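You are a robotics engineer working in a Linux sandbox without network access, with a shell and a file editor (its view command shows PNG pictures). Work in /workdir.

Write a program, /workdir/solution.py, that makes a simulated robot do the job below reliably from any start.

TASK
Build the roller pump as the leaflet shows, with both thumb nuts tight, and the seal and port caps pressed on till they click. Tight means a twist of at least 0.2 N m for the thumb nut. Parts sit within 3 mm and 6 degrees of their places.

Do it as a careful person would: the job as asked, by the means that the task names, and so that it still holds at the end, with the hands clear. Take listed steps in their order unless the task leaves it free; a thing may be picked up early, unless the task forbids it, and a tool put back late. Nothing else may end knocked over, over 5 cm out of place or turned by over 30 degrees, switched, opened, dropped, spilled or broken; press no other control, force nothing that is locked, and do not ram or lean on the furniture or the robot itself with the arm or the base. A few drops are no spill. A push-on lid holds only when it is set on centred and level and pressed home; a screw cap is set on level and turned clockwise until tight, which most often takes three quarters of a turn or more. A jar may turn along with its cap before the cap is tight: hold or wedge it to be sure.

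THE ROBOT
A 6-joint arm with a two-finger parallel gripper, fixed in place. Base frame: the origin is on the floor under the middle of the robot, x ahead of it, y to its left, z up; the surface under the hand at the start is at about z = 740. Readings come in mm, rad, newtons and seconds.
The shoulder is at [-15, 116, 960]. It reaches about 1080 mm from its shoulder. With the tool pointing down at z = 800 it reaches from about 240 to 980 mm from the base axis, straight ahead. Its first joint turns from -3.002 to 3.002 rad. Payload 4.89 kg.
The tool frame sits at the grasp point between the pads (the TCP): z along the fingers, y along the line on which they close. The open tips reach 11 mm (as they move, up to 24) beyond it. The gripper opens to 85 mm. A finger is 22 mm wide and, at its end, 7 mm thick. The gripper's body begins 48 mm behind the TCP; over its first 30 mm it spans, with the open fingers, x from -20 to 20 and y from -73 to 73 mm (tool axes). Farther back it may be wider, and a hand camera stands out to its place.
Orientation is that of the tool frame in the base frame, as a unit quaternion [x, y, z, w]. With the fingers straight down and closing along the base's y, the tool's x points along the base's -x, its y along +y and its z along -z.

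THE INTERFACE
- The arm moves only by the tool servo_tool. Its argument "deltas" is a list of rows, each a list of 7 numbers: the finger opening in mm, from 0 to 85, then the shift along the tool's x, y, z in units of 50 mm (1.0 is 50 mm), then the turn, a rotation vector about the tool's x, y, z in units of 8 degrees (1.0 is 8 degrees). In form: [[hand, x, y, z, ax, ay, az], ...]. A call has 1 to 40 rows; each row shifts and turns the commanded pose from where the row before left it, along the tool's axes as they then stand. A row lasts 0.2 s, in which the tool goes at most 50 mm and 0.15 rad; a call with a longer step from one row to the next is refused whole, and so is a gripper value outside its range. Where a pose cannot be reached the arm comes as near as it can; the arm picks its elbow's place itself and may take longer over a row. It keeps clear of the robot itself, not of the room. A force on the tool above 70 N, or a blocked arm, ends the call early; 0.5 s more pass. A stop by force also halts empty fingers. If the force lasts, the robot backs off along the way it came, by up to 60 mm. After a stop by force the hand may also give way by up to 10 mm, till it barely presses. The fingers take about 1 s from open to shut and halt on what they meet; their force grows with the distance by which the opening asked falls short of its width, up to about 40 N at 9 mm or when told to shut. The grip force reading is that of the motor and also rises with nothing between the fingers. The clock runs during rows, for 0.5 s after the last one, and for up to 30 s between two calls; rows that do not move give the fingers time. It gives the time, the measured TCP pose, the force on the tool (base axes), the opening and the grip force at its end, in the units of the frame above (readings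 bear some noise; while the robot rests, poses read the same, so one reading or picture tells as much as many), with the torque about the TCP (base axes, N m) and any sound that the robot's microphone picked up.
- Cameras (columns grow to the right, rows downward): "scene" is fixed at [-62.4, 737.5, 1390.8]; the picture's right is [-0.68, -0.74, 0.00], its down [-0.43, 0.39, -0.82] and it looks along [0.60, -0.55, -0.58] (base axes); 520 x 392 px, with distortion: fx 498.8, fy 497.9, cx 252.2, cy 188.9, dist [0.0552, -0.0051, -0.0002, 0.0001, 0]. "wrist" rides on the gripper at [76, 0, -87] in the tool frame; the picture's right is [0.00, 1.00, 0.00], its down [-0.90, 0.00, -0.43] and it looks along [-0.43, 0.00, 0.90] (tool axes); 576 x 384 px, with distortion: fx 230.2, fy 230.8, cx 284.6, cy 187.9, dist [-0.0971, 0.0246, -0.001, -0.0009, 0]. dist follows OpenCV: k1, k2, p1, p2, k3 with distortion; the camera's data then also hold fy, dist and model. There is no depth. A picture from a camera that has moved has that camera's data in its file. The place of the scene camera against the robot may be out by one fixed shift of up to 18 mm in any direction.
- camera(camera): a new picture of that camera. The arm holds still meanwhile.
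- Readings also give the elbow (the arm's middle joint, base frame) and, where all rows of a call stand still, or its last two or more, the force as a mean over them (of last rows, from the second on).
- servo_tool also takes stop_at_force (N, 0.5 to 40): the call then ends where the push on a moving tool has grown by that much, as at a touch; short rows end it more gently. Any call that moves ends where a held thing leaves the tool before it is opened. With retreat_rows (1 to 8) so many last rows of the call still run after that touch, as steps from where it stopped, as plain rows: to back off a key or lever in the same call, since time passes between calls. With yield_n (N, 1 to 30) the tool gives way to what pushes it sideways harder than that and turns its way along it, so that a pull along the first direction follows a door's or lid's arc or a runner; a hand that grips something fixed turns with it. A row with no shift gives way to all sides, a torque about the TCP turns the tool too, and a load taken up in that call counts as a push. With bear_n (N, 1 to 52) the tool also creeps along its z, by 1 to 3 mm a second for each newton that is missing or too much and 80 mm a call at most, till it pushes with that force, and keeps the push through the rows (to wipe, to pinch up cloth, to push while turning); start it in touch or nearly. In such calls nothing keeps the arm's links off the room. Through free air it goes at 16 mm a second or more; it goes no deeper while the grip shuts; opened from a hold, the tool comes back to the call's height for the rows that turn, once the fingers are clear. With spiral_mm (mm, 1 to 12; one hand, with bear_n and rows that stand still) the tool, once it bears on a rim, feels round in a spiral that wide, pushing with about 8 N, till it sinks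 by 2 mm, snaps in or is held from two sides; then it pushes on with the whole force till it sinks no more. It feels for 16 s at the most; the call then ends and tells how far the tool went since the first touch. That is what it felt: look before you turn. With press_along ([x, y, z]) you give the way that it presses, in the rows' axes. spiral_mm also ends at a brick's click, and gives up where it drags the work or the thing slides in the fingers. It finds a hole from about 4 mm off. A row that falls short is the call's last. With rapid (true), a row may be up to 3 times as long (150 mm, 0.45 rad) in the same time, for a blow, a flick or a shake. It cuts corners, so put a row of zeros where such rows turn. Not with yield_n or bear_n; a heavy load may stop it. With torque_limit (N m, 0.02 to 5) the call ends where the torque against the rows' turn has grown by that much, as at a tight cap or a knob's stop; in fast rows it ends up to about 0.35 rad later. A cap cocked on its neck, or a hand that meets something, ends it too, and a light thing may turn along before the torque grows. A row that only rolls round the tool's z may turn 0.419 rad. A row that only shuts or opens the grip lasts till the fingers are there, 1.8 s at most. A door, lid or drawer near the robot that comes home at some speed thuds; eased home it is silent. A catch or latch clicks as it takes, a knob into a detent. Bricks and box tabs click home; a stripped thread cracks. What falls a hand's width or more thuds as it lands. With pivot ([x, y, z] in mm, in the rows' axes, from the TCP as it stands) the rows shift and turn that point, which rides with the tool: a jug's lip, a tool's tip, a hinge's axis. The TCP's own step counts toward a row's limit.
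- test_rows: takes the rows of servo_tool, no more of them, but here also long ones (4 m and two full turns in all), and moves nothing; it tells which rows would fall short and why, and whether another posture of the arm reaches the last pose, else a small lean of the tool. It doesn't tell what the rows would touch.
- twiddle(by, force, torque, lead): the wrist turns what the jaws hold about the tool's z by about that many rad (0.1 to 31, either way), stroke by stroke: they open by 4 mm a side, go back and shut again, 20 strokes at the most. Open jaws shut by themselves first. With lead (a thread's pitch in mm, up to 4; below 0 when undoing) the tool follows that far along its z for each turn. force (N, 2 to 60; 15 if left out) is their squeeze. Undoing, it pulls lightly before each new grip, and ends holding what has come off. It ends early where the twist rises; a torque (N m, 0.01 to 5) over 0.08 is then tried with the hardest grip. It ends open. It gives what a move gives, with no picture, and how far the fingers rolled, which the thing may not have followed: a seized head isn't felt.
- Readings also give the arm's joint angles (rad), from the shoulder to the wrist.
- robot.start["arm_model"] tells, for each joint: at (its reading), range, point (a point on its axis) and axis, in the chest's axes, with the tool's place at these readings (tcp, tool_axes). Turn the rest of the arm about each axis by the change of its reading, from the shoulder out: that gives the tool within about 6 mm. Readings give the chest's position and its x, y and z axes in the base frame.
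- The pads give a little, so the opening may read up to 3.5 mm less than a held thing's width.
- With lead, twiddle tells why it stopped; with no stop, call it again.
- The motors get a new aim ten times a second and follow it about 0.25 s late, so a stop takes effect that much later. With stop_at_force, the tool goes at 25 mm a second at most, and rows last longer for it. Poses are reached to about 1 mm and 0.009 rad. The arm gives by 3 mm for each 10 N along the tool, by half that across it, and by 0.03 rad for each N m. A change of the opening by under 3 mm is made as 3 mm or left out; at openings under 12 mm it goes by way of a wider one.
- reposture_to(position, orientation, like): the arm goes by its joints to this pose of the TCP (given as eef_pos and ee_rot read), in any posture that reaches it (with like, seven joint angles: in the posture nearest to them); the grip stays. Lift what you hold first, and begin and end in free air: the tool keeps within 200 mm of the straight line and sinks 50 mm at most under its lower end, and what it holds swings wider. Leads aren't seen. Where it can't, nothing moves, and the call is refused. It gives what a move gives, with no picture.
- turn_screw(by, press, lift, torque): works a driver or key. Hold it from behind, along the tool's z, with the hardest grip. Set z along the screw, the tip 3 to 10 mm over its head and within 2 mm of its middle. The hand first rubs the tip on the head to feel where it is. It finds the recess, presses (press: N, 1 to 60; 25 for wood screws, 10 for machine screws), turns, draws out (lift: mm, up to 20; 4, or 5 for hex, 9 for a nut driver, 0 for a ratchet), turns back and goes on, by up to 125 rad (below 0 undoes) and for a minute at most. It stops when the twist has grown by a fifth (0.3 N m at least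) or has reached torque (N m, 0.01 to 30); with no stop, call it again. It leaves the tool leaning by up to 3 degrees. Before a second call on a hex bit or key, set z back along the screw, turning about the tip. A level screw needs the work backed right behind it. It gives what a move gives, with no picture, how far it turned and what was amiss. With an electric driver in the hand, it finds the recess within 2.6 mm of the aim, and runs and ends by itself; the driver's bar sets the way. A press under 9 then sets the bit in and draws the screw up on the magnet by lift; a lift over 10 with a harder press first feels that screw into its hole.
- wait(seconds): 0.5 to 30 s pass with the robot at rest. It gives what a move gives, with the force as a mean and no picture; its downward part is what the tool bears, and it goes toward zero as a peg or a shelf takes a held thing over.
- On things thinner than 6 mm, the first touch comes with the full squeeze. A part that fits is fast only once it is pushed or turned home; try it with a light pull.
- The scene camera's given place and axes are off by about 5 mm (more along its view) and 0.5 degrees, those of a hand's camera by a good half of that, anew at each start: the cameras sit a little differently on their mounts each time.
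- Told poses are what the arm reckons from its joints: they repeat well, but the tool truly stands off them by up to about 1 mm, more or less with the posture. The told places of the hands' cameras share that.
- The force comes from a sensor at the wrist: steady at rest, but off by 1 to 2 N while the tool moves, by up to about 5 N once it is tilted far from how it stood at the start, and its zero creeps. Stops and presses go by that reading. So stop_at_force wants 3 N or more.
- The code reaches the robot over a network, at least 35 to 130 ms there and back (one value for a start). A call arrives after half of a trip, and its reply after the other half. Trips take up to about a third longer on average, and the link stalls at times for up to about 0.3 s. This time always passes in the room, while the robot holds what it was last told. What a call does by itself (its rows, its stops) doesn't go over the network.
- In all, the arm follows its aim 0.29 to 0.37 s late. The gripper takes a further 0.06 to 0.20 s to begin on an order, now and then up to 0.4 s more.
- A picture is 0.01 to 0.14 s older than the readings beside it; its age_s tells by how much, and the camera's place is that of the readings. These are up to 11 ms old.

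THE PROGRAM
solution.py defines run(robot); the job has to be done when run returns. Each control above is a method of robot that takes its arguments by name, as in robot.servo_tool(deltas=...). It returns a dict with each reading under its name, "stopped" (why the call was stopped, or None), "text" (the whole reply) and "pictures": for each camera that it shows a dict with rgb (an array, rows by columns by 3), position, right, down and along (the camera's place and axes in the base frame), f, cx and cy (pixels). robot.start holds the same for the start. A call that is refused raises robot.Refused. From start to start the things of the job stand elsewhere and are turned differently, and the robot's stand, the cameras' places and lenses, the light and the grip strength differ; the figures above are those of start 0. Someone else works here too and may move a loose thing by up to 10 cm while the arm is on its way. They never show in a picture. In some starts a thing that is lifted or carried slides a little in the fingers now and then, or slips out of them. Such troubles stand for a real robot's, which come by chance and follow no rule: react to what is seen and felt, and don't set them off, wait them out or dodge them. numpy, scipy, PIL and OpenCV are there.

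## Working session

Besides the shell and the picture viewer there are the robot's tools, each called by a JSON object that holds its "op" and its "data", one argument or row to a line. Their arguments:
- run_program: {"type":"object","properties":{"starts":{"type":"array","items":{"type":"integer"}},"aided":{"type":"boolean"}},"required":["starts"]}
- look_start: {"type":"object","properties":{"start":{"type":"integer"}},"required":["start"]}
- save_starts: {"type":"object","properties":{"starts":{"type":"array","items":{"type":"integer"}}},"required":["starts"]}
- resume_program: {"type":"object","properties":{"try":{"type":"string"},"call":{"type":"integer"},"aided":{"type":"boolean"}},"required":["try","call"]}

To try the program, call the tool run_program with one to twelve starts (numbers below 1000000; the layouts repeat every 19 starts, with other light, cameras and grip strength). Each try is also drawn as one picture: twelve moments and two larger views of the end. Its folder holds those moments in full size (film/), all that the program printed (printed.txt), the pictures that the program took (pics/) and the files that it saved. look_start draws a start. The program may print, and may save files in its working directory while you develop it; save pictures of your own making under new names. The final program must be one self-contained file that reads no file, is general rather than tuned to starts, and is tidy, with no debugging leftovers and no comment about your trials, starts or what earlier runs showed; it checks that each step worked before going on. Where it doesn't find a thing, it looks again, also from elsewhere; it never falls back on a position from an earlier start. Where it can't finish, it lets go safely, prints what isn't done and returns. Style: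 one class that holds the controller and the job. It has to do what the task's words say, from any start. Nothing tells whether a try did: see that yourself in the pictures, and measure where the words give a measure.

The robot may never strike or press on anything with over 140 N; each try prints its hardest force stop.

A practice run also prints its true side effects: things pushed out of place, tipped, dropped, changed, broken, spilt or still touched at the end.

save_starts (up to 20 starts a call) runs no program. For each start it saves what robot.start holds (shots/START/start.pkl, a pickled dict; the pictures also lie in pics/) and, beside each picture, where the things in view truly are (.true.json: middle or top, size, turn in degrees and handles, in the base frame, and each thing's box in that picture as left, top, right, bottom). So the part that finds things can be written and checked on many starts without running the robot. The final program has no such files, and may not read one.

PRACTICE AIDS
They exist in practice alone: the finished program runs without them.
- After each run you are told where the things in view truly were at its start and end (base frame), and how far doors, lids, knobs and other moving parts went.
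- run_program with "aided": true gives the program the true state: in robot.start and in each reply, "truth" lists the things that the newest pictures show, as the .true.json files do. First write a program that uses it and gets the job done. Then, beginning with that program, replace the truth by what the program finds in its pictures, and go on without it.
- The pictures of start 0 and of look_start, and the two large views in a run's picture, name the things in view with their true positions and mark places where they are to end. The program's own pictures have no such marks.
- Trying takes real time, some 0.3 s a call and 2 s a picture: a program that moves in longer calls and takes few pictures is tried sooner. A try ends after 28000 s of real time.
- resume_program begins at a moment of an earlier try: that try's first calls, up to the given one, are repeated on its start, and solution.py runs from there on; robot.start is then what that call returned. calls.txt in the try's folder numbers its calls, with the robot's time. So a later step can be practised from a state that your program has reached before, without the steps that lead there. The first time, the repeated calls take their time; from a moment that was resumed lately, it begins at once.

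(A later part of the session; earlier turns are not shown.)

View /workdir/v/scene_0.png

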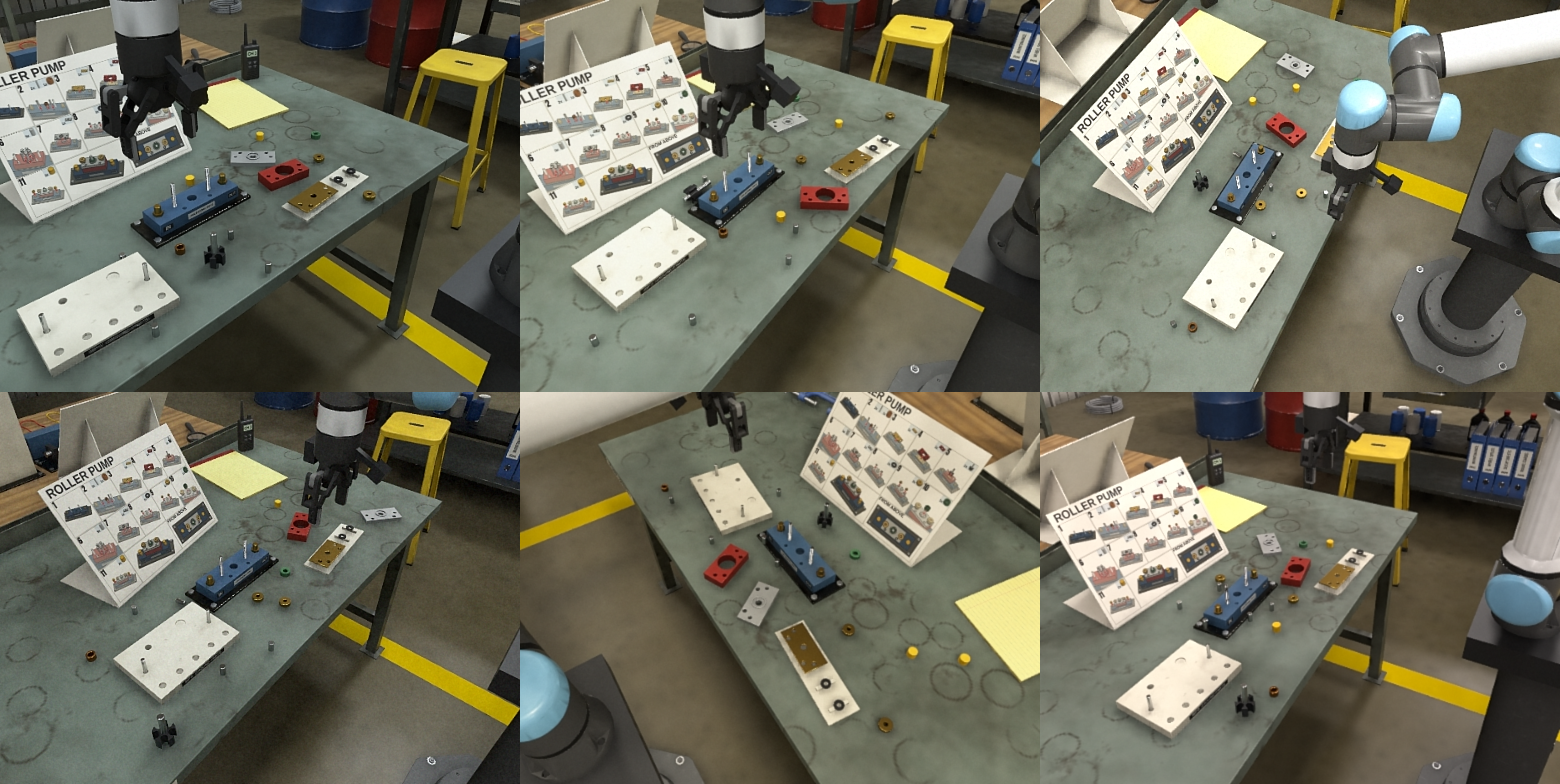

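View /workdir/v/wrist_0.png

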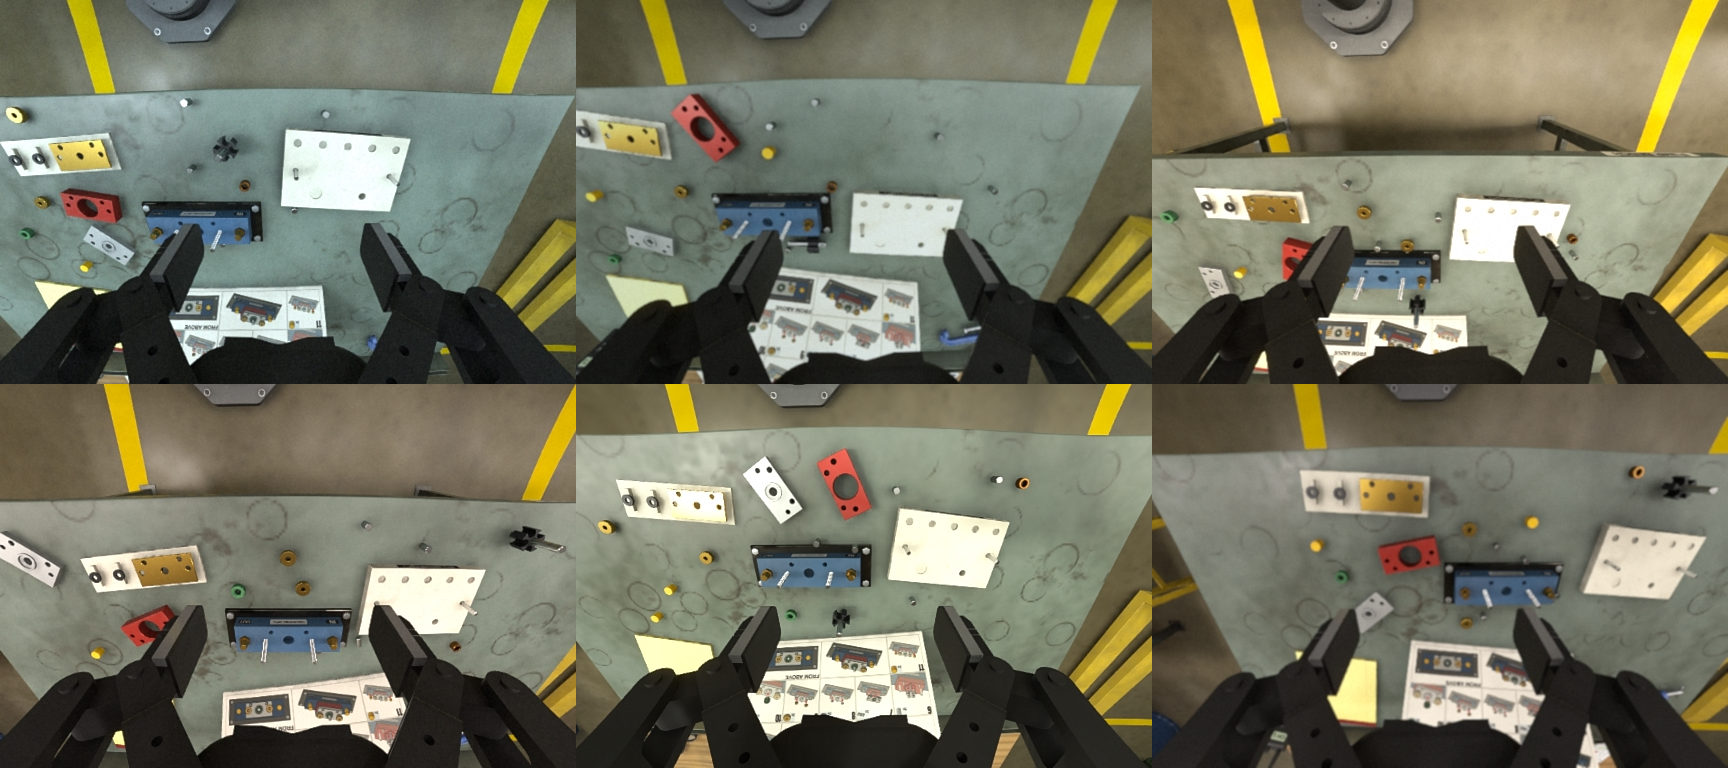

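View /workdir/v/scene_6.png

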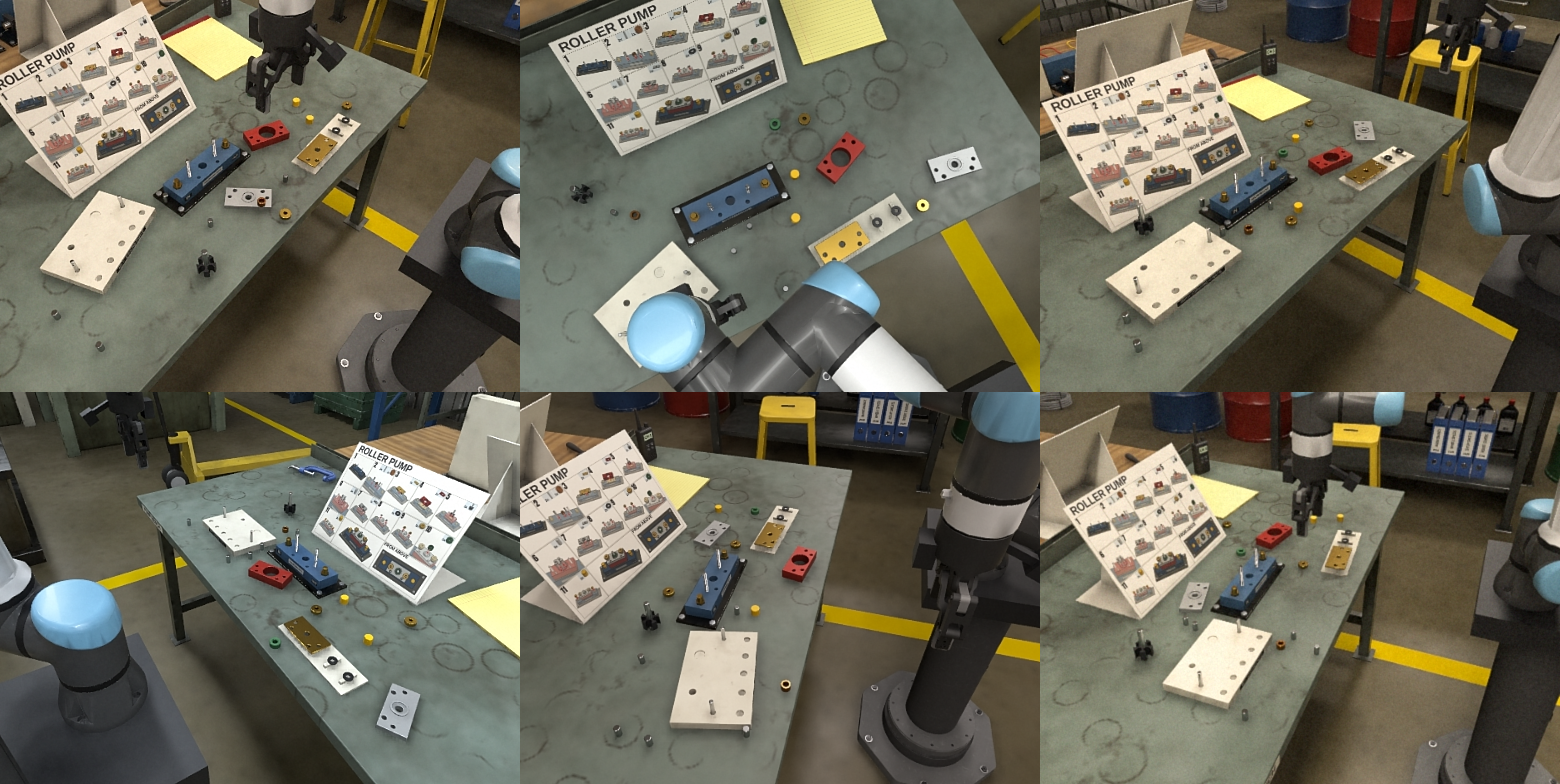

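View /workdir/v/scene_12.png

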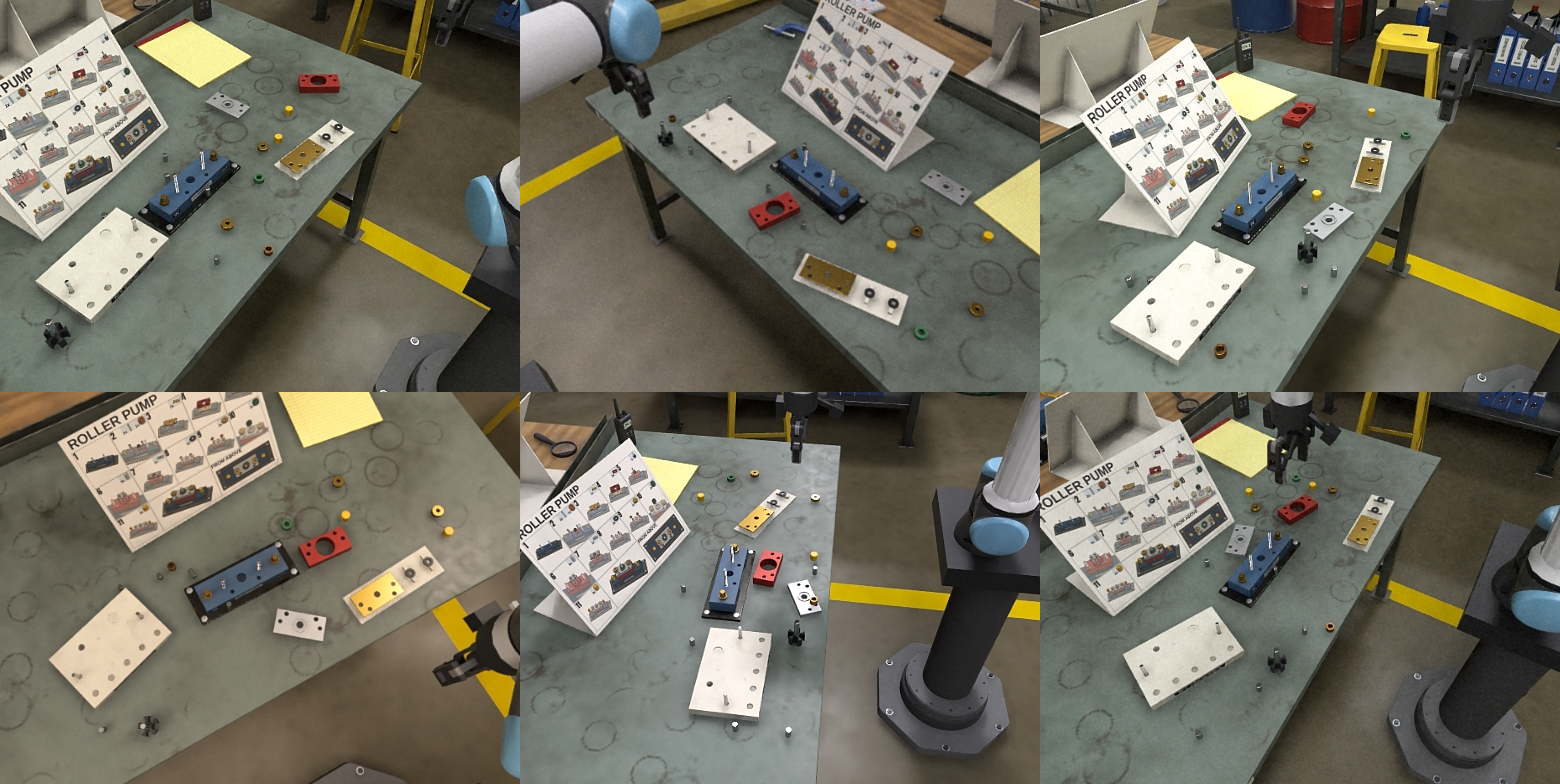

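```bash
cd /workdir; python3 -c "
import json,pickle
for s in range(19):
    d=pickle.load(open(f'shots/{s}/start.pkl','rb'))
    print(s,d['eef_pos'],d['ee_rot'],d['chest position'],[round(x,2) for x in d['joint angles']], d['arm_model']['point'][:2], d['pictures']['wrist']['rgb'].shape, round(d['pictures']['wrist']['f']))
    T=json.load(open(f'shots/{s}/pics/000_scene.true.json'))['things']
    print('    ',' '.join(f\"{t['name'].split()[-1]}({t['centre'][0]:.0f},{t['centre'][1]:.0f}{',z%d'%t['foot_top_z'][0] if t['foot_top_z'][0]>741 and t['name'].split()[-1] in ('roller','bushing') else ''}{',T%d'%t['tilt'] if t['tilt'] else ''})\" for t in T))
"
```

```text
0 [463.9, 421.8, 1063.0] [0.0, 1.0, 0.001, 0.001] [0.1, 0.1, 960.0] [0.58, 0.2, 0.0, 1.56, 1.76, 1.57, 0.58] [[60.0, 0.0, 0.0], [-15.1, 115.8, 0.0]] (384, 576, 3) 230
     bushing(574,346) dowel(549,618) dowel(538,442) rotor(494,323) roller(440,491) roller(419,260) roller(622,442) roller(537,249) plate(507,37) ring(617,16) cover(726,13) washer(512,-55) washer(515,-105) nut(431,-62) cap(752,188) nut(612,-103)
1 [480.9, 337.4, 1075.4] [0.0, 1.0, 0.0, 0.0] [0.1, -0.0, 960.0] [0.42, 0.09, 0.0, 1.66, 1.74, 1.57, 0.42] [[60.0, 0.0, 0.0], [3.1, 125.7, 0.0]] (384, 576, 3) 230
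     bushing(596,280) dowel(691,515) dowel(678,339) rotor(728,219,T90) roller(496,478) roller(475,180) roller(437,262) roller(603,605) roller(747,173) plate(490,-96) ring(477,59) cover(736,-167) washer(475,-187) washer(467,-236) nut(513,-370) cap(524,167)
2 [401.3, 314.2, 1046.9] [0.0, 1.0, 0.0, 0.0] [-0.0, 0.1, 960.0] [0.45, -0.09, 0.0, 1.9, 1.81, 1.57, 0.45] [[60.0, 0.0, 0.0], [-0.1, 124.2, 0.0]] (384, 576, 3) 230
     bushing(633,609) dowel(611,546) dowel(598,371) rotor(811,269) roller(675,622) roller(777,134,T90) roller(642,193) roller(501,151) roller(571,319) plate(552,-10) ring(691,0) cover(778,-245) washer(548,-102) washer(545,-152) nut(642,254) cap(830,-58)
3 [526.4, 192.8, 1034.8] [0.001, 1.0, 0.0, 0.001] [0.1, 0.0, 960.1] [0.12, 0.02, 0.0, 1.83, 1.85, 1.57, 0.12] [[60.0, 0.0, 0.0], [43.0, 137.0, 0.0]] (384, 576, 3) 230
     bushing(817,581) dowel(691,541) dowel(688,365) rotor(557,609) roller(581,437) roller(851,441) roller(544,326) roller(795,350,T90) plate(623,-20) ring(752,-82) cover(607,-291) washer(633,-112) washer(638,-161) nut(662,226) cap(882,-145) nut(602,198)
4 [537.2, 249.3, 1099.4] [0.0, 1.0, 0.0, -0.001] [0.1, 0.1, 960.1] [0.23, 0.07, 0.0, 1.6, 1.68, 1.57, 0.23] [[60.0, 0.0, 0.0], [28.5, 134.4, 0.0]] (384, 576, 3) 230
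     bushing(487,559) dowel(629,515) dowel(610,340) rotor(779,209) roller(505,317) roller(742,370) roller(615,242,z748) roller(482,503) roller(605,166) plate(527,-59) ring(497,225) cover(506,92) washer(518,-151) washer(513,-201) nut(566,-278) cap(716,-190)
5 [556.8, 61.5, 1083.0] [-0.001, 1.0, -0.001, -0.001] [-0.2, 0.1, 960.0] [-0.15, -0.01, 0.0, 1.74, 1.72, 1.57, -0.15] [[60.0, 0.0, 0.0], [80.2, 136.5, 0.0]] (384, 576, 3) 230
     bushing(483,423) dowel(669,582) dowel(653,407) rotor(506,496) roller(652,237) roller(728,314,z748) roller(834,276) roller(625,177) roller(789,165) plate(531,-18) ring(642,8) cover(784,-92) washer(525,-110) washer(521,-160) nut(592,122) cap(577,239)
6 [432.5, 213.6, 1125.4] [0.0, 1.0, 0.0, 0.001] [-0.1, -0.1, 960.0] [0.2, -0.2, 0.0, 1.79, 1.59, 1.57, 0.2] [[60.0, 0.0, 0.0], [32.1, 135.2, 0.0]] (384, 576, 3) 230
     bushing(488,185,z752) dowel(670,563) dowel(727,397) rotor(468,392) roller(544,300) roller(669,317,z748) roller(512,633) roller(627,647) roller(493,86) plate(484,-39) ring(622,-2) cover(525,189) washer(487,-131) washer(489,-181) nut(429,173) cap(642,-164)
7 [493.8, 274.5, 1055.9] [0.0, 1.0, 0.0, 0.0] [0.1, -0.0, 959.9] [0.3, 0.03, 0.0, 1.76, 1.79, 1.57, 0.3] [[60.0, 0.0, 0.0], [19.2, 131.8, 0.0]] (384, 576, 3) 230
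     bushing(779,352) dowel(554,464) dowel(609,297) rotor(867,435) roller(610,190) roller(497,227) roller(803,390) roller(489,125) roller(644,136) plate(520,-27) ring(695,-117) cover(569,-339) washer(528,-119) washer(533,-169) nut(518,-228) cap(616,37)
8 [414.1, -213.5, 1041.8] [0.0, 1.0, -0.001, -0.002] [-0.2, -0.1, 959.9] [-0.87, -0.21, 0.0, 2.02, 1.81, 1.57, -0.87] [[60.0, 0.0, 0.0], [165.5, 88.9, 0.0]] (384, 576, 3) 230
     bushing(623,249) dowel(650,513) dowel(650,337) rotor(793,395) roller(660,292) roller(638,157) roller(625,560) roller(772,250) roller(561,582) plate(538,-100) ring(641,-87) cover(660,-285) washer(526,-191) washer(520,-241) nut(567,168) cap(585,120)
9 [294.2, 398.2, 1071.6] [0.0, 1.0, 0.0, 0.0] [-0.1, -0.0, 959.9] [0.74, -0.1, 0.0, 1.85, 1.75, 1.57, 0.74] [[60.0, 0.0, 0.0], [-33.5, 101.5, 0.0]] (384, 576, 3) 230
     bushing(731,403) dowel(591,555) dowel(590,379) rotor(804,487) roller(491,342) roller(555,325) roller(749,362) roller(610,350) roller(480,598) plate(500,-25) ring(555,216) cover(535,-272) washer(500,-117) washer(500,-167) nut(741,-110) cap(661,33)
10 [212.6, 491.8, 1068.8] [0.0, 1.0, 0.0, 0.0] [0.1, -0.0, 960.0] [1.01, 0.03, 0.0, 1.73, 1.76, 1.57, 1.01] [[60.0, 0.0, 0.0], [-56.6, 73.8, 0.0]] (384, 576, 3) 230
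     bushing(425,434) dowel(541,532) dowel(580,360) rotor(750,356) roller(472,549) roller(696,603) roller(581,264) roller(634,607) roller(730,446) plate(579,-37) ring(473,62) cover(743,-12) washer(571,-129) washer(567,-179) nut(760,245) cap(767,-135)
11 [519.1, 244.9, 1024.1] [0.0, 1.0, 0.0, 0.0] [-0.1, 0.0, 960.0] [0.23, 0.07, 0.0, 1.81, 1.88, 1.57, 0.23] [[60.0, 0.0, 0.0], [28.6, 134.4, 0.0]] (384, 576, 3) 230
     bushing(551,332) dowel(650,513) dowel(650,337) rotor(811,471) roller(535,294) roller(539,544) roller(788,338) roller(758,347) roller(470,322) plate(533,-48) ring(745,-98) cover(818,242) washer(541,-140) washer(546,-189) nut(614,14) cap(597,-275)
12 [422.6, -204.8, 1054.4] [0.0, 1.0, -0.001, -0.001] [-0.1, -0.2, 960.0] [-0.84, -0.21, 0.0, 1.99, 1.77, 1.57, -0.84] [[60.0, 0.0, 0.0], [162.8, 92.1, 0.0]] (384, 576, 3) 230
     bushing(520,284) dowel(762,591) dowel(770,415) rotor(708,665) roller(852,427) roller(589,368) roller(718,242,z748) roller(873,216) roller(824,261) plate(609,13) ring(728,-256) cover(876,-33) washer(597,-78) washer(591,-128) nut(629,283) cap(732,-113)
13 [532.0, 291.6, 1079.1] [0.0, 1.0, 0.0, 0.001] [-0.0, 0.2, 960.2] [0.31, 0.12, 0.0, 1.61, 1.73, 1.57, 0.31] [[60.0, 0.0, 0.0], [17.9, 131.4, 0.0]] (384, 576, 3) 230
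     bushing(734,544) dowel(800,463) dowel(800,287) rotor(665,469) roller(755,167) roller(902,494) roller(923,208) roller(740,31) roller(694,402) plate(684,-97) ring(720,106) cover(1080,-123) washer(717,-183) washer(734,-230) nut(848,-348) cap(845,-140)
14 [394.8, 213.0, 1099.6] [0.0, 1.0, 0.0, 0.001] [-0.1, -0.2, 960.1] [0.22, -0.28, 0.0, 1.92, 1.64, 1.57, 0.22] [[60.0, 0.0, 0.0], [29.5, 134.6, 0.0]] (384, 576, 3) 230
     bushing(610,549) dowel(724,580) dowel(727,404) rotor(587,303) roller(524,309) roller(552,373) roller(808,501) roller(805,283,z748) roller(843,520) plate(591,-24) ring(884,-188) cover(599,183) washer(615,-113) washer(628,-161) nut(781,-55) cap(707,-309)
15 [404.2, -195.2, 1101.1] [-0.003, 1.0, -0.002, -0.002] [0.1, 0.0, 960.1] [-0.86, -0.28, 0.0, 1.92, 1.63, 1.58, -0.86] [[60.0, 0.0, 0.0], [164.4, 90.2, 0.0]] (384, 576, 3) 230
     bushing(869,124) dowel(737,401) dowel(790,233) rotor(575,315) roller(722,52,z748) roller(858,158) roller(616,404) roller(832,91,T90) roller(876,245) plate(587,-247) ring(738,-205) cover(610,-64) washer(593,-339) washer(596,-389) nut(867,-319) cap(635,-472)
16 [559.3, 35.6, 1057.1] [0.001, 1.0, 0.0, 0.0] [-0.2, -0.1, 959.8] [-0.2, 0.0, 0.0, 1.79, 1.79, 1.57, -0.2] [[60.0, 0.0, 0.0], [87.4, 135.3, 0.0]] (384, 576, 3) 230
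     bushing(489,248,z752) dowel(650,563) dowel(650,387) rotor(522,374) roller(761,407) roller(623,609) roller(823,242) roller(514,607) roller(494,135) plate(678,-53) ring(617,142) cover(514,231) washer(638,-136) washer(616,-181) nut(718,-281) cap(501,77)
17 [588.8, 160.7, 1058.7] [0.001, 1.0, 0.001, 0.0] [0.1, 0.0, 959.9] [0.05, 0.12, 0.0, 1.66, 1.78, 1.57, 0.05] [[60.0, 0.0, 0.0], [53.2, 137.8, 0.0]] (384, 576, 3) 230
     bushing(418,282) dowel(701,588) dowel(629,427) rotor(472,431) roller(464,321) roller(615,204,z748) roller(529,633) roller(480,492) roller(787,265) plate(480,-48) ring(683,-35) cover(761,149) washer(485,-140) washer(487,-189) nut(635,-167) cap(698,-153)
18 [279.2, 439.2, 1091.5] [-0.002, 1.0, -0.001, 0.0] [0.0, 0.1, 959.9] [0.83, -0.04, 0.0, 1.74, 1.7, 1.57, 0.83] [[60.0, 0.0, 0.0], [-42.0, 93.0, 0.0]] (384, 576, 3) 230
     bushing(726,293) dowel(754,567) dowel(754,391) rotor(694,198) roller(739,326,T90) roller(760,628) roller(914,279) roller(702,627) roller(602,388) plate(617,43) ring(720,14) cover(818,-231) washer(628,-49) washer(635,-98) nut(917,11) cap(722,-130)
```

```bash
cd /workdir; cat > lib.py <<'E'
import numpy as np, cv2, pickle
from scipy.spatial.transform import Rotation as Rot

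def down(yaw):
    """tool pointing down; yaw = angle of the tool's y axis from base y (rad)"""
    return Rot.from_euler('z', yaw).as_matrix() @ np.diag([-1.0, 1.0, -1.0])

class Arm:
    def __init__(s, robot):
        s.r = robot; s.last = robot.start
        s.p = np.array(robot.start['eef_pos'], float); s.R = Rot.from_quat(robot.start['ee_rot']).as_matrix()
        s.hand = 85.0; s.n = 0
    def rows(s, p, R, step=45., turn=0.14):
        rv = Rot.from_matrix(s.R.T @ R).as_rotvec(); d = np.array(p, float) - s.p
        n = int(max(1, np.ceil(np.linalg.norm(d) / step), np.ceil(np.linalg.norm(rv) / turn)))
        out = []; Rc = s.R
        for i in range(n):
            out.append([s.hand, *(Rc.T @ d / n / 50), *(rv / n / np.radians(8))])
            Rc = Rc @ Rot.from_rotvec(rv / n).as_matrix()
        return out
    def move(s, p, R=None, hand=None, step=45., still=1, **kw):
        if hand is not None: s.hand = hand
        R = s.R if R is None else R
        rows = s.rows(p, R, step) + [[s.hand, 0, 0, 0, 0, 0, 0]] * still
        for i in range(0, len(rows), 40):
            s.last = s.r.servo_tool(deltas=[[float(x) for x in r] for r in rows[i:i + 40]], **kw)
            if s.last['stopped']: print('STOP', s.last['text']); break
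        s.p = np.array(s.last['eef_pos'], float); s.R = Rot.from_quat(s.last['ee_rot']).as_matrix()
        return s.last
    def pic(s, cam='wrist'):
        r = s.r.camera(camera=cam)
        return r
E
cat > t1.py <<'E'
def look_pose(target, along, dist, right=(0,1,0)):
    a=np.array(along,float); a/=np.linalg.norm(a)
    r=np.array(right,float); r-=a*(r@a); r/=np.linalg.norm(r)
    d=np.cross(a,r)
    Rc=np.c_[r,d,a]
    Ct=np.c_[[0,1,0],[-0.9024,0,-0.4311],[-0.4311,0,0.9024]]
    R=Rc@Ct.T
    u,_,vt=np.linalg.svd(R); R=u@vt
    c=np.array(target)-a*dist
    return c-R@np.array([76,0,-87.]),R
def run(robot):
    A=Arm(robot)
    print(robot.start.get('truth'))
    A.move([620,300,1050],down(0))
    print(A.last['text']); print(A.last.keys(), A.last['pictures'].keys())
    for y in (380,290,200,110):
        p,R=look_pose([860,y,880],[0.75,0,-0.66],210)
        print(p,R)
        r=A.move(p,R); print(r['text'])
        A.pic()
    A.pic('scene')
E
cat lib.py t1.py > solution.py
```

```text
(no output)
```

{"op": "look_start", "data": {
  "start": 0
}}

```text
time: 0.0
eef_pos: [463.9, 421.8, 1063.0]
ee_rot: [0.0, 1.0, 0.001, 0.001]
force: [0.0, 0.0, 0.0]
moment: [0.0, 0.0, 0.0]
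opening: 85.2
gripper_force: 0.2
joint angles: [0.576, 0.195, 0.0, 1.56, 1.758, 1.571, 0.576]
elbow: [125.0, 51.1, 1377.0]
chest position: [0.1, 0.1, 960.0]
chest axes: [[1.0, 0.0, 0.0], [0.0, 1.0, 0.0], [0.0, 0.0, 1.0]]
pictures: runs/002_start0/pics/000_scene.png, runs/002_start0/pics/000_wrist.png
```

```bash
cd /workdir; sed -i 's/\[860,y,880\],\[0.75,0,-0.66\],210/[930,y,860],[0.75,0,-0.66],250/; s/(380,290,200,110)/(420,290,160)/' t1.py; cat lib.py t1.py > solution.py
```

```text
(no output)
```

{"op": "run_program", "data": {
  "starts": [0],
  "aided": true
}}

```text
start 0: the program ran to its end; ended at 7 s after 8 calls; force stops 0; side effects: none; picture: runs/003_start0/film.png
truly, at the start (base frame, mm): bronze bushing middle [574.0, 346.0, 747.0], turned -155.0 degrees; pump dowel middle [549.0, 618.0, 773.0], turned -94.0 degrees; pump dowel middle [538.0, 442.0, 773.0], turned -94.0 degrees; pump rotor middle [494.0, 323.0, 782.0], turned 94.0 degrees; pump roller middle [440.0, 491.0, 752.0], turned -131.0 degrees; pump roller middle [419.0, 260.0, 752.0], turned -16.0 degrees; pump roller middle [622.0, 442.0, 752.0], turned 127.0 degrees; pump roller middle [537.0, 249.0, 752.0], turned 115.0 degrees; brass wear plate middle [507.0, 37.0, 756.0], turned -87.0 degrees; cam ring middle [617.0, 16.0, 752.0], turned -99.0 degrees; pump cover middle [726.0, 13.0, 748.0], turned 47.0 degrees; thick washer middle [512.0, -55.0, 756.0], turned -87.0 degrees; thick washer middle [515.0, -105.0, 756.0], turned -87.0 degrees; thumb nut middle [431.0, -62.0, 747.0], turned 146.0 degrees; port cap middle [752.0, 188.0, 749.0], turned 123.0 degrees; thumb nut middle [612.0, -103.0, 747.0], turned 100.0 degrees
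truly, at the end (base frame, mm): bronze bushing middle [574.0, 346.0, 747.0], turned -155.0 degrees; pump dowel middle [549.0, 618.0, 773.0], turned -94.0 degrees; pump dowel middle [538.0, 442.0, 773.0], turned -94.0 degrees; pump rotor middle [494.0, 323.0, 782.0], turned 94.0 degrees; pump roller middle [440.0, 491.0, 752.0], turned -131.0 degrees; pump roller middle [419.0, 260.0, 752.0], turned -16.0 degrees; pump roller middle [622.0, 442.0, 752.0], turned 127.0 degrees; pump roller middle [537.0, 249.0, 752.0], turned 115.0 degrees; brass wear plate middle [507.0, 37.0, 756.0], turned -87.0 degrees; cam ring middle [617.0, 16.0, 752.0], turned -99.0 degrees; pump cover middle [726.0, 13.0, 748.0], turned 47.0 degrees; thick washer middle [512.0, -55.0, 756.0], turned -87.0 degrees; thick washer middle [515.0, -105.0, 756.0], turned -87.0 degrees; thumb nut middle [431.0, -62.0, 747.0], turned 146.0 degrees; port cap middle [752.0, 188.0, 749.0], turned 123.0 degrees; thumb nut middle [612.0, -103.0, 747.0], turned 100.0 degrees
centre': [612.0, -103.0, 747.0], 'size': [27.0, 27.0, 15.0], 'yaw': 100.0, 'tilt': 0, 'foot_top_z': [740.0, 755.0]}]
time: 1.9
eef_pos: [619.9, 299.2, 1050.1]
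ee_rot: [0.0, 1.0, 0.001, 0.001]
force: [-0.4, 0.8, -0.4]
moment: [-0.11, -0.04, 0.0]
opening: 85.2
gripper_force: 0.1
joint angles: [0.278, 0.323, 0.0, 1.431, 1.754, 1.569, 0.278]
elbow: [187.9, 44.1, 1363.0]
joints allow a turn about the tool's z of: [2.793, -3.316]
chest position: [0.1, 0.1, 960.0]
chest axes: [[1.0, -0.0001, 0.0], [0.0001, 1.0, 0.0], [0.0, 0.0, 1.0]]
dict_keys(['stopped', 'text', 'time', 'eef_pos', 'ee_rot', 'force', 'moment', 'opening', 'gripper_force', 'joint angles', 'elbow', "joints allow a turn about the tool's z of", 'chest position', 'chest axes', 'truth', 'pictures']) dict_keys([])
[846.37645162 420.         974.98136035] [[-0.91970367  0.          0.39261324]
 [ 0.          1.          0.        ]
 [-0.39261324  0.         -0.91970367]]
time: 4.0
eef_pos: [846.3, 420.4, 974.2]
ee_rot: [0.002, 0.98, -0.003, 0.197]
force: [0.0, 0.5, -0.1]
moment: [-0.06, -0.06, -0.08]
opening: 85.2
gripper_force: 0.0
joint angles: [0.38, 0.86, 0.0, 0.906, 2.135, 1.721, 0.356]
elbow: [356.0, 125.8, 1237.0]
joints allow a turn about the tool's z of: [2.618, -3.316]
chest position: [0.1, 0.1, 960.0]
chest axes: [[1.0, 0.0, 0.0], [0.0, 1.0, 0.0], [0.0, 0.0, 1.0]]
[846.37645162 290.         974.98136035] [[-0.91970367  0.          0.39261324]
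 [ 0.          1.          0.        ]
 [-0.39261324  0.         -0.91970367]]
time: 5.6
eef_pos: [846.7, 289.4, 974.6]
ee_rot: [-0.002, 0.979, 0.002, 0.202]
force: [0.7, 0.9, 0.3]
moment: [-0.1, 0.08, -0.1]
opening: 85.2
gripper_force: 0.0
joint angles: [0.215, 0.7, 0.0, 1.203, 2.302, 1.649, 0.194]
elbow: [326.1, 65.1, 1285.1]
joints allow a turn about the tool's z of: [2.793, -3.142]
chest position: [0.1, 0.1, 960.0]
chest axes: [[1.0, -0.0001, 0.0], [0.0001, 1.0, 0.0], [0.0, 0.0, 1.0]]
[846.37645162 160.         974.98136035] [[-0.91970367  0.          0.39261324]
 [ 0.          1.          0.        ]
 [-0.39261324  0.         -0.91970367]]
time: 7.2
eef_pos: [846.6, 160.0, 975.1]
ee_rot: [0.0, 0.98, 0.0, 0.2]
force: [0.8, 0.6, 0.2]
moment: [-0.08, 0.07, -0.08]
opening: 85.2
gripper_force: 0.0
joint angles: [0.037, 0.609, 0.0, 1.356, 2.367, 1.585, 0.035]
elbow: [303.0, 16.0, 1309.1]
joints allow a turn about the tool's z of: [2.967, -2.967]
chest position: [0.1, -0.0, 960.0]
chest axes: [[1.0, -0.0001, 0.0], [0.0001, 1.0, 0.0001], [0.0, -0.0001, 1.0]]
```

```bash
cd /workdir; ls -R runs/003_start0 | head -50; cat runs/003_start0/calls.txt; head -c 3000 runs/003_start0/printed.txt
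```

```text
runs/003_start0:
calls.txt
film
film.png
pics
printed.txt
solution.py

runs/003_start0/film:
00_0s.png
01_0s.png
02_6s.png
03_6s.png
04_6s.png
05_6s.png
06_7s.png
07_7s.png
08_7s.png
09_7s.png
10_7s.png
11_7s.png

runs/003_start0/pics:
000_scene.json
000_scene.png
000_wrist.json
000_wrist.png
003_wrist.json
003_wrist.png
006_wrist.json
006_wrist.png
008_wrist.json
008_wrist.png
009_scene.json
009_scene.png
1 1.9 s servo_tool
2 4.0 s servo_tool
3 4.1 s camera
4 5.6 s servo_tool
5 5.7 s camera
6 7.2 s servo_tool
7 7.3 s camera
8 7.3 s camera
[{'name': 'bronze bushing', 'centre': [574.0, 346.0, 747.0], 'size': [20.0, 20.0, 14.0], 'yaw': -155.0, 'tilt': 0, 'foot_top_z': [740.0, 754.0]}, {'name': 'pump dowel', 'centre': [549.0, 618.0, 773.0], 'size': [8.0, 8.0, 50.0], 'yaw': -94.0, 'tilt': 0, 'foot_top_z': [748.0, 798.0]}, {'name': 'pump dowel', 'centre': [538.0, 442.0, 773.0], 'size': [8.0, 8.0, 50.0], 'yaw': -94.0, 'tilt': 0, 'foot_top_z': [748.0, 798.0]}, {'name': 'pump rotor', 'centre': [494.0, 323.0, 782.0], 'size': [39.0, 40.0, 84.0], 'yaw': 94.0, 'tilt': 0, 'foot_top_z': [740.0, 824.0]}, {'name': 'pump roller', 'centre': [440.0, 491.0, 752.0], 'size': [12.0, 12.0, 24.0], 'yaw': -131.0, 'tilt': 0, 'foot_top_z': [740.0, 764.0]}, {'name': 'pump roller', 'centre': [419.0, 260.0, 752.0], 'size': [12.0, 12.0, 24.0], 'yaw': -16.0, 'tilt': 0, 'foot_top_z': [740.0, 764.0]}, {'name': 'pump roller', 'centre': [622.0, 442.0, 752.0], 'size': [12.0, 12.0, 24.0], 'yaw': 127.0, 'tilt': 0, 'foot_top_z': [740.0, 764.0]}, {'name': 'pump roller', 'centre': [537.0, 249.0, 752.0], 'size': [12.0, 12.0, 24.0], 'yaw': 115.0, 'tilt': 0, 'foot_top_z': [740.0, 764.0]}, {'name': 'brass wear plate', 'centre': [507.0, 37.0, 756.0], 'size': [110.0, 55.0, 4.0], 'yaw': -87.0, 'tilt': 0, 'foot_top_z':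 [754.0, 758.0]}, {'name': 'cam ring', 'centre': [617.0, 16.0, 752.0], 'size': [110.0, 55.0, 24.0], 'yaw': -99.0, 'tilt': 0, 'foot_top_z': [740.0, 764.0]}, {'name': 'pump cover', 'centre': [726.0, 13.0, 748.0], 'size': [110.0, 55.0, 16.0], 'yaw': 47.0, 'tilt': 0, 'foot_top_z': [740.0, 756.0]}, {'name': 'thick washer', 'centre': [512.0, -55.0, 756.0], 'size': [22.0, 22.0, 4.0], 'yaw': -87.0, 'tilt': 0, 'foot_top_z': [754.0, 758.0]}, {'name': 'thick washer', 'centre': [515.0, -105.0, 756.0], 'size': [22.0, 22.0, 4.0], 'yaw': -87.0, 'tilt': 0, 'foot_top_z': [754.0, 758.0]}, {'name': 'thumb nut', 'centre': [431.0, -62.0, 747.0], 'size': [27.0, 27.0, 15.0], 'yaw': 146.0, 'tilt': 0, 'foot_top_z': [740.0, 755.0]}, {'name': 'port cap', 'centre': [752.0, 188.0, 749.0], 'size': [20.0, 20.0, 18.0], 'yaw': 123.0, 'tilt': 0, 'foot_top_z': [740.0, 758.0]}, {'name': 'thumb nut', 'centre': [612.0, -103.0, 747.0], 'size': [27.0, 27.0, 15.0], 'yaw': 100.0, 'tilt': 0, 'foot_top_z': [740.0, 755.0]}]
time: 1.9
eef_pos: [619.9, 299.2, 1050.1]
ee_rot: [0.0, 1.0, 0.001, 0.001]
force: [-0.4, 0.8, -0.4]
moment: [-0.11, -0.04, 0.0]
opening: 85.2
gripper_force: 0.1
joint angles: [0.278, 0.323, 0.0, 1.431, 1.754, 1.569, 0.278]
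elbow: [187.9, 44.1, 1363.0]
joints allow a turn about the tool's z of: [2.793, -3.316]
chest position: [0.1, 0.1, 960.0]
chest axes: [[1.0, -0.0001, 0.0], [0.0001, 1.0, 0.0], [0.0, 0.0, 1.0]]
dict_keys(['stopped', 'text', 'time', 'eef_pos', 'ee_rot', 'force', 'moment', 'opening', 'gripper_force', 'joint angles', 'elbow', "joints allow a turn about the tool's z of", 'chest position', 'chest axes', 'truth', 'pictures']) dict_keys([])
[846.37645162 420.         974.98136035] [[-0.91970367  0.          0.39261324]
 [ 0.       
```

View /workdir/runs/003_start0/film.png

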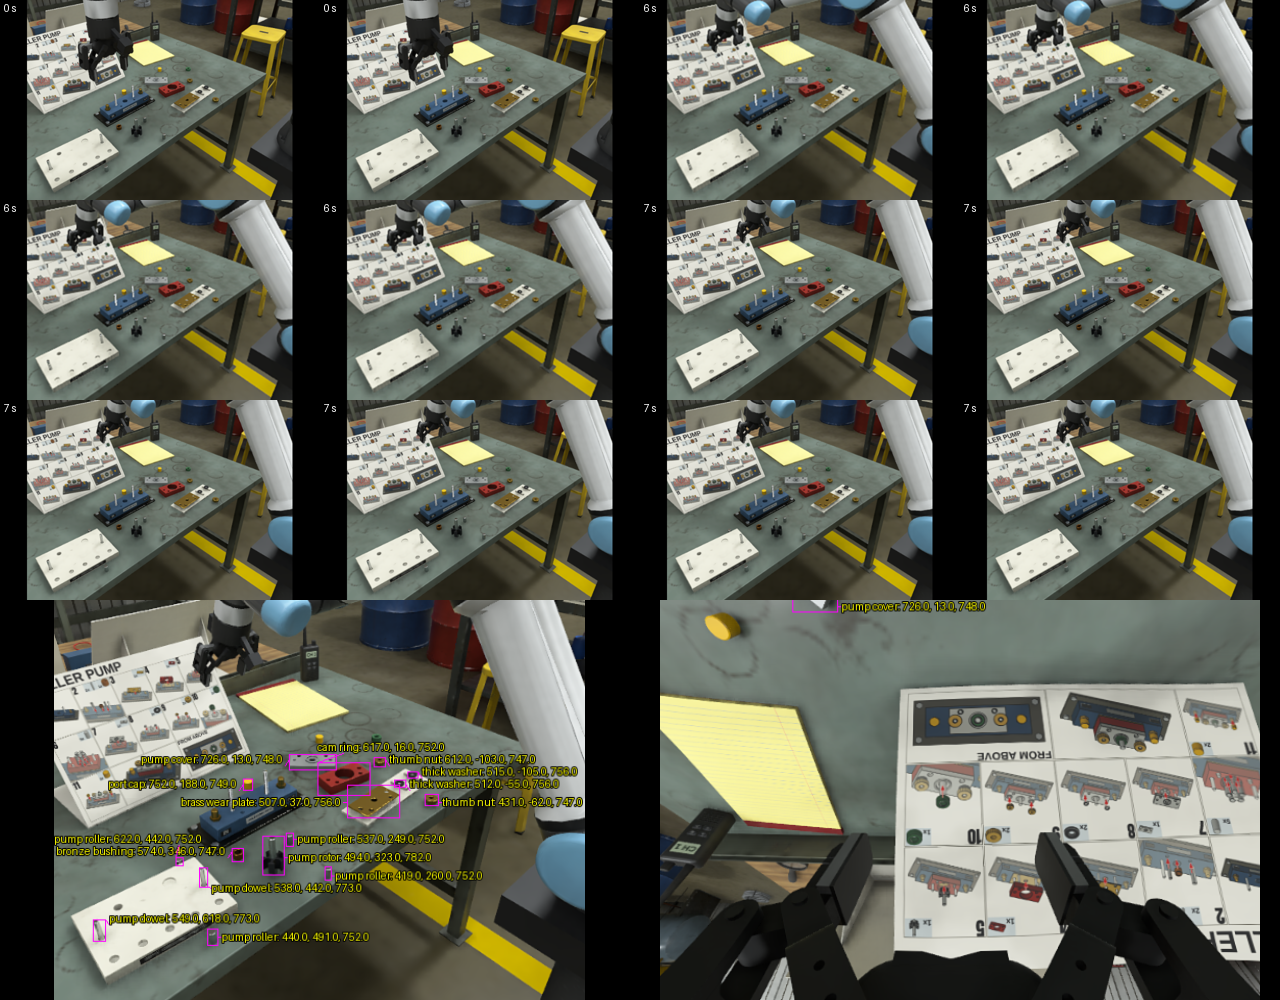

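```bash
cd /workdir; python3 -c "
import cv2,numpy as np
for n in ('003','006','008'):
    im=cv2.imread(f'runs/003_start0/pics/{n}_wrist.png')[::-1,::-1]
    cv2.imwrite(f'v/l{n}.png',cv2.resize(im,None,fx=2.5,fy=2.5,interpolation=cv2.INTER_CUBIC))
"
```

```text
(no output)
```

View /workdir/v/l006.png

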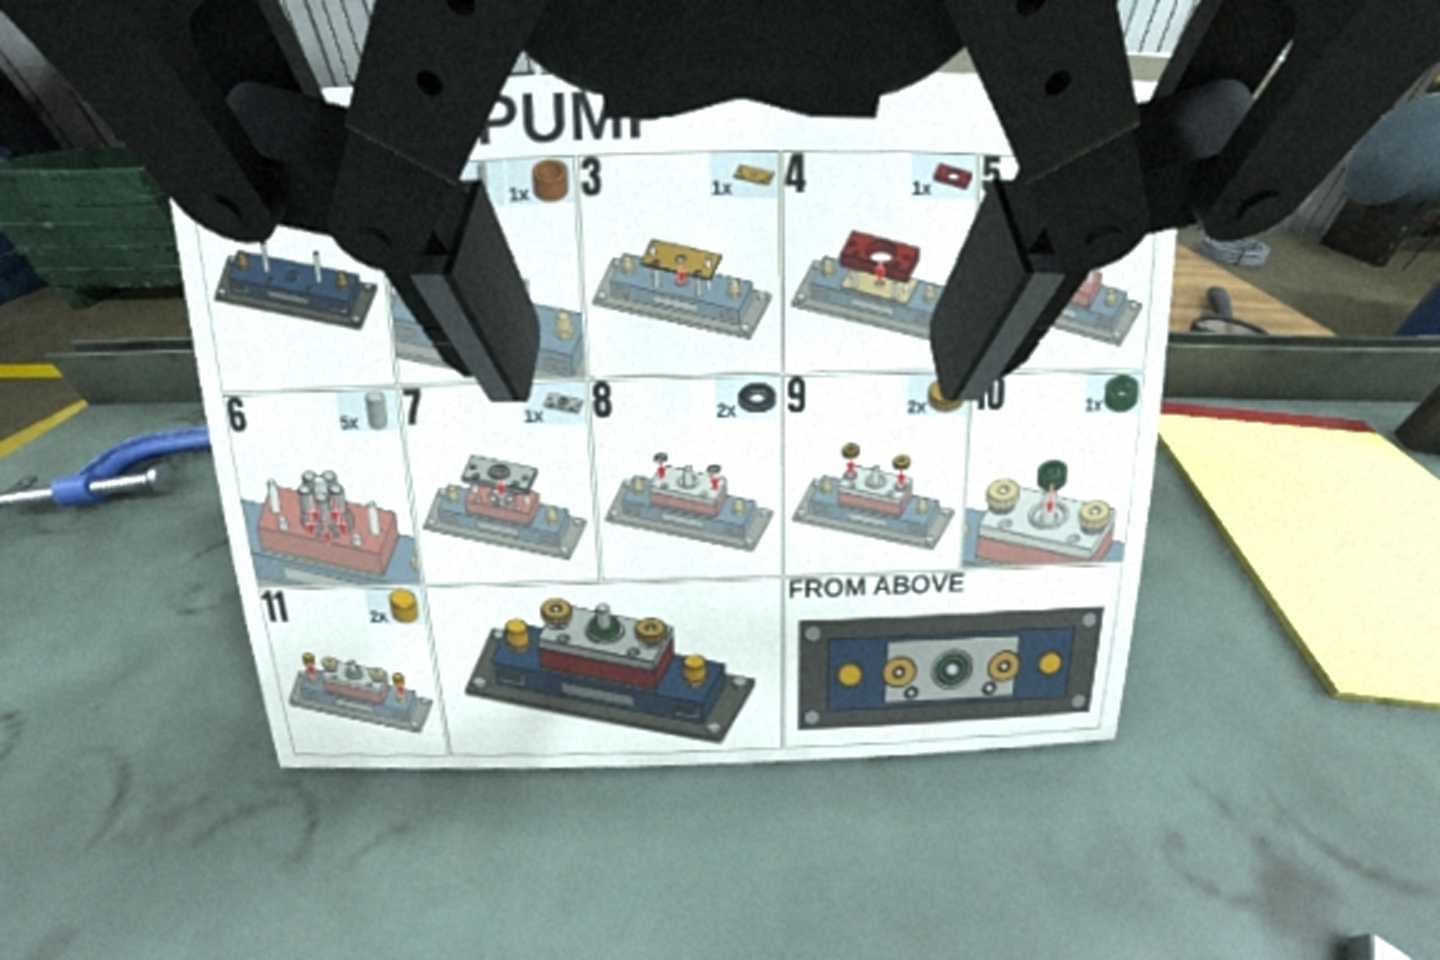

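```bash
cd /workdir; cat > cam.py <<'E'
import json, cv2, numpy as np
class Cam:
    def __init__(s, d, rgb=None):
        s.c=np.array(d['position'],float); M=np.array([d['right'],d['down'],d['along']],float)
        u,_,vt=np.linalg.svd(M); s.M=u@vt
        s.K=np.array([[d['f'],0,d['cx']],[0,d['fy'],d['cy']],[0,0,1.]]); s.dist=np.array(d['dist'],float)
        s.rgb=rgb if rgb is not None else d.get('rgb')
    def proj(s,P):
        P=np.asarray(P,float); q=(P-s.c)@s.M.T
        x=q[...,0]/q[...,2]; y=q[...,1]/q[...,2]; r2=x*x+y*y; k1,k2,p1,p2,k3=s.dist
        f=1+k1*r2+k2*r2*r2+k3*r2**3
        xd=x*f+2*p1*x*y+p2*(r2+2*x*x); yd=y*f+p1*(r2+2*y*y)+2*p2*x*y
        return np.stack([xd*s.K[0,0]+s.K[0,2],yd*s.K[1,1]+s.K[1,2]],-1)
    def ray(s,uv):
        uv=np.asarray(uv,float); n=cv2.undistortPointsIter(uv.reshape(-1,1,2),s.K,s.dist,None,None,(3,50,1e-9)).reshape(-1,2)
        d=np.c_[n,np.ones(len(n))]@s.M
        return (d/np.linalg.norm(d,axis=1,keepdims=True)).reshape(uv.shape[:-1]+(3,))
    def hit(s,uv,z):
        d=s.ray(uv); return s.c+d*((z-s.c[2])/d[...,2])[...,None]
    def ortho(s,cx,cy,z,w,h,res,yaw=0):
        u=(np.arange(int(w/res))-(w/res-1)/2)*res; v=(np.arange(int(h/res))-(h/res-1)/2)*res
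        U,V=np.meshgrid(u,v); c,sn=np.cos(yaw),np.sin(yaw)
        P=np.stack([cx+c*U+sn*V,cy+sn*U-c*V,np.full_like(U,z)],-1)
        uv=s.proj(P).astype(np.float32)
        return cv2.remap(s.rgb,uv[...,0],uv[...,1],cv2.INTER_CUBIC)
def load(path):
    return Cam(json.load(open(path+'.json')),cv2.imread(path+'.png')[...,::-1].copy())
def tri(cams,uvs):
    A=np.zeros((3,3)); b=np.zeros(3)
    for c,uv in zip(cams,uvs):
        d=c.ray(np.array(uv,float)); M=np.eye(3)-np.outer(d,d); A+=M; b+=M@c.c
    return np.linalg.solve(A,b)
def save(path,im): cv2.imwrite(path,np.ascontiguousarray(im[...,::-1]))
E
python3 -c "
from cam import *
c=load('runs/003_start0/pics/006_wrist')
f=lambda x,y:[575-(x+.5)/2.5+.5,383-(y+.5)/2.5+.5]
for p in [(281,767),(1115,738)]: print(c.hit(np.array(f(*p)),741))
"

```

```text
[850.60617005 516.10162301 741.        ]
[869.11498809  90.54502407 741.        ]
```

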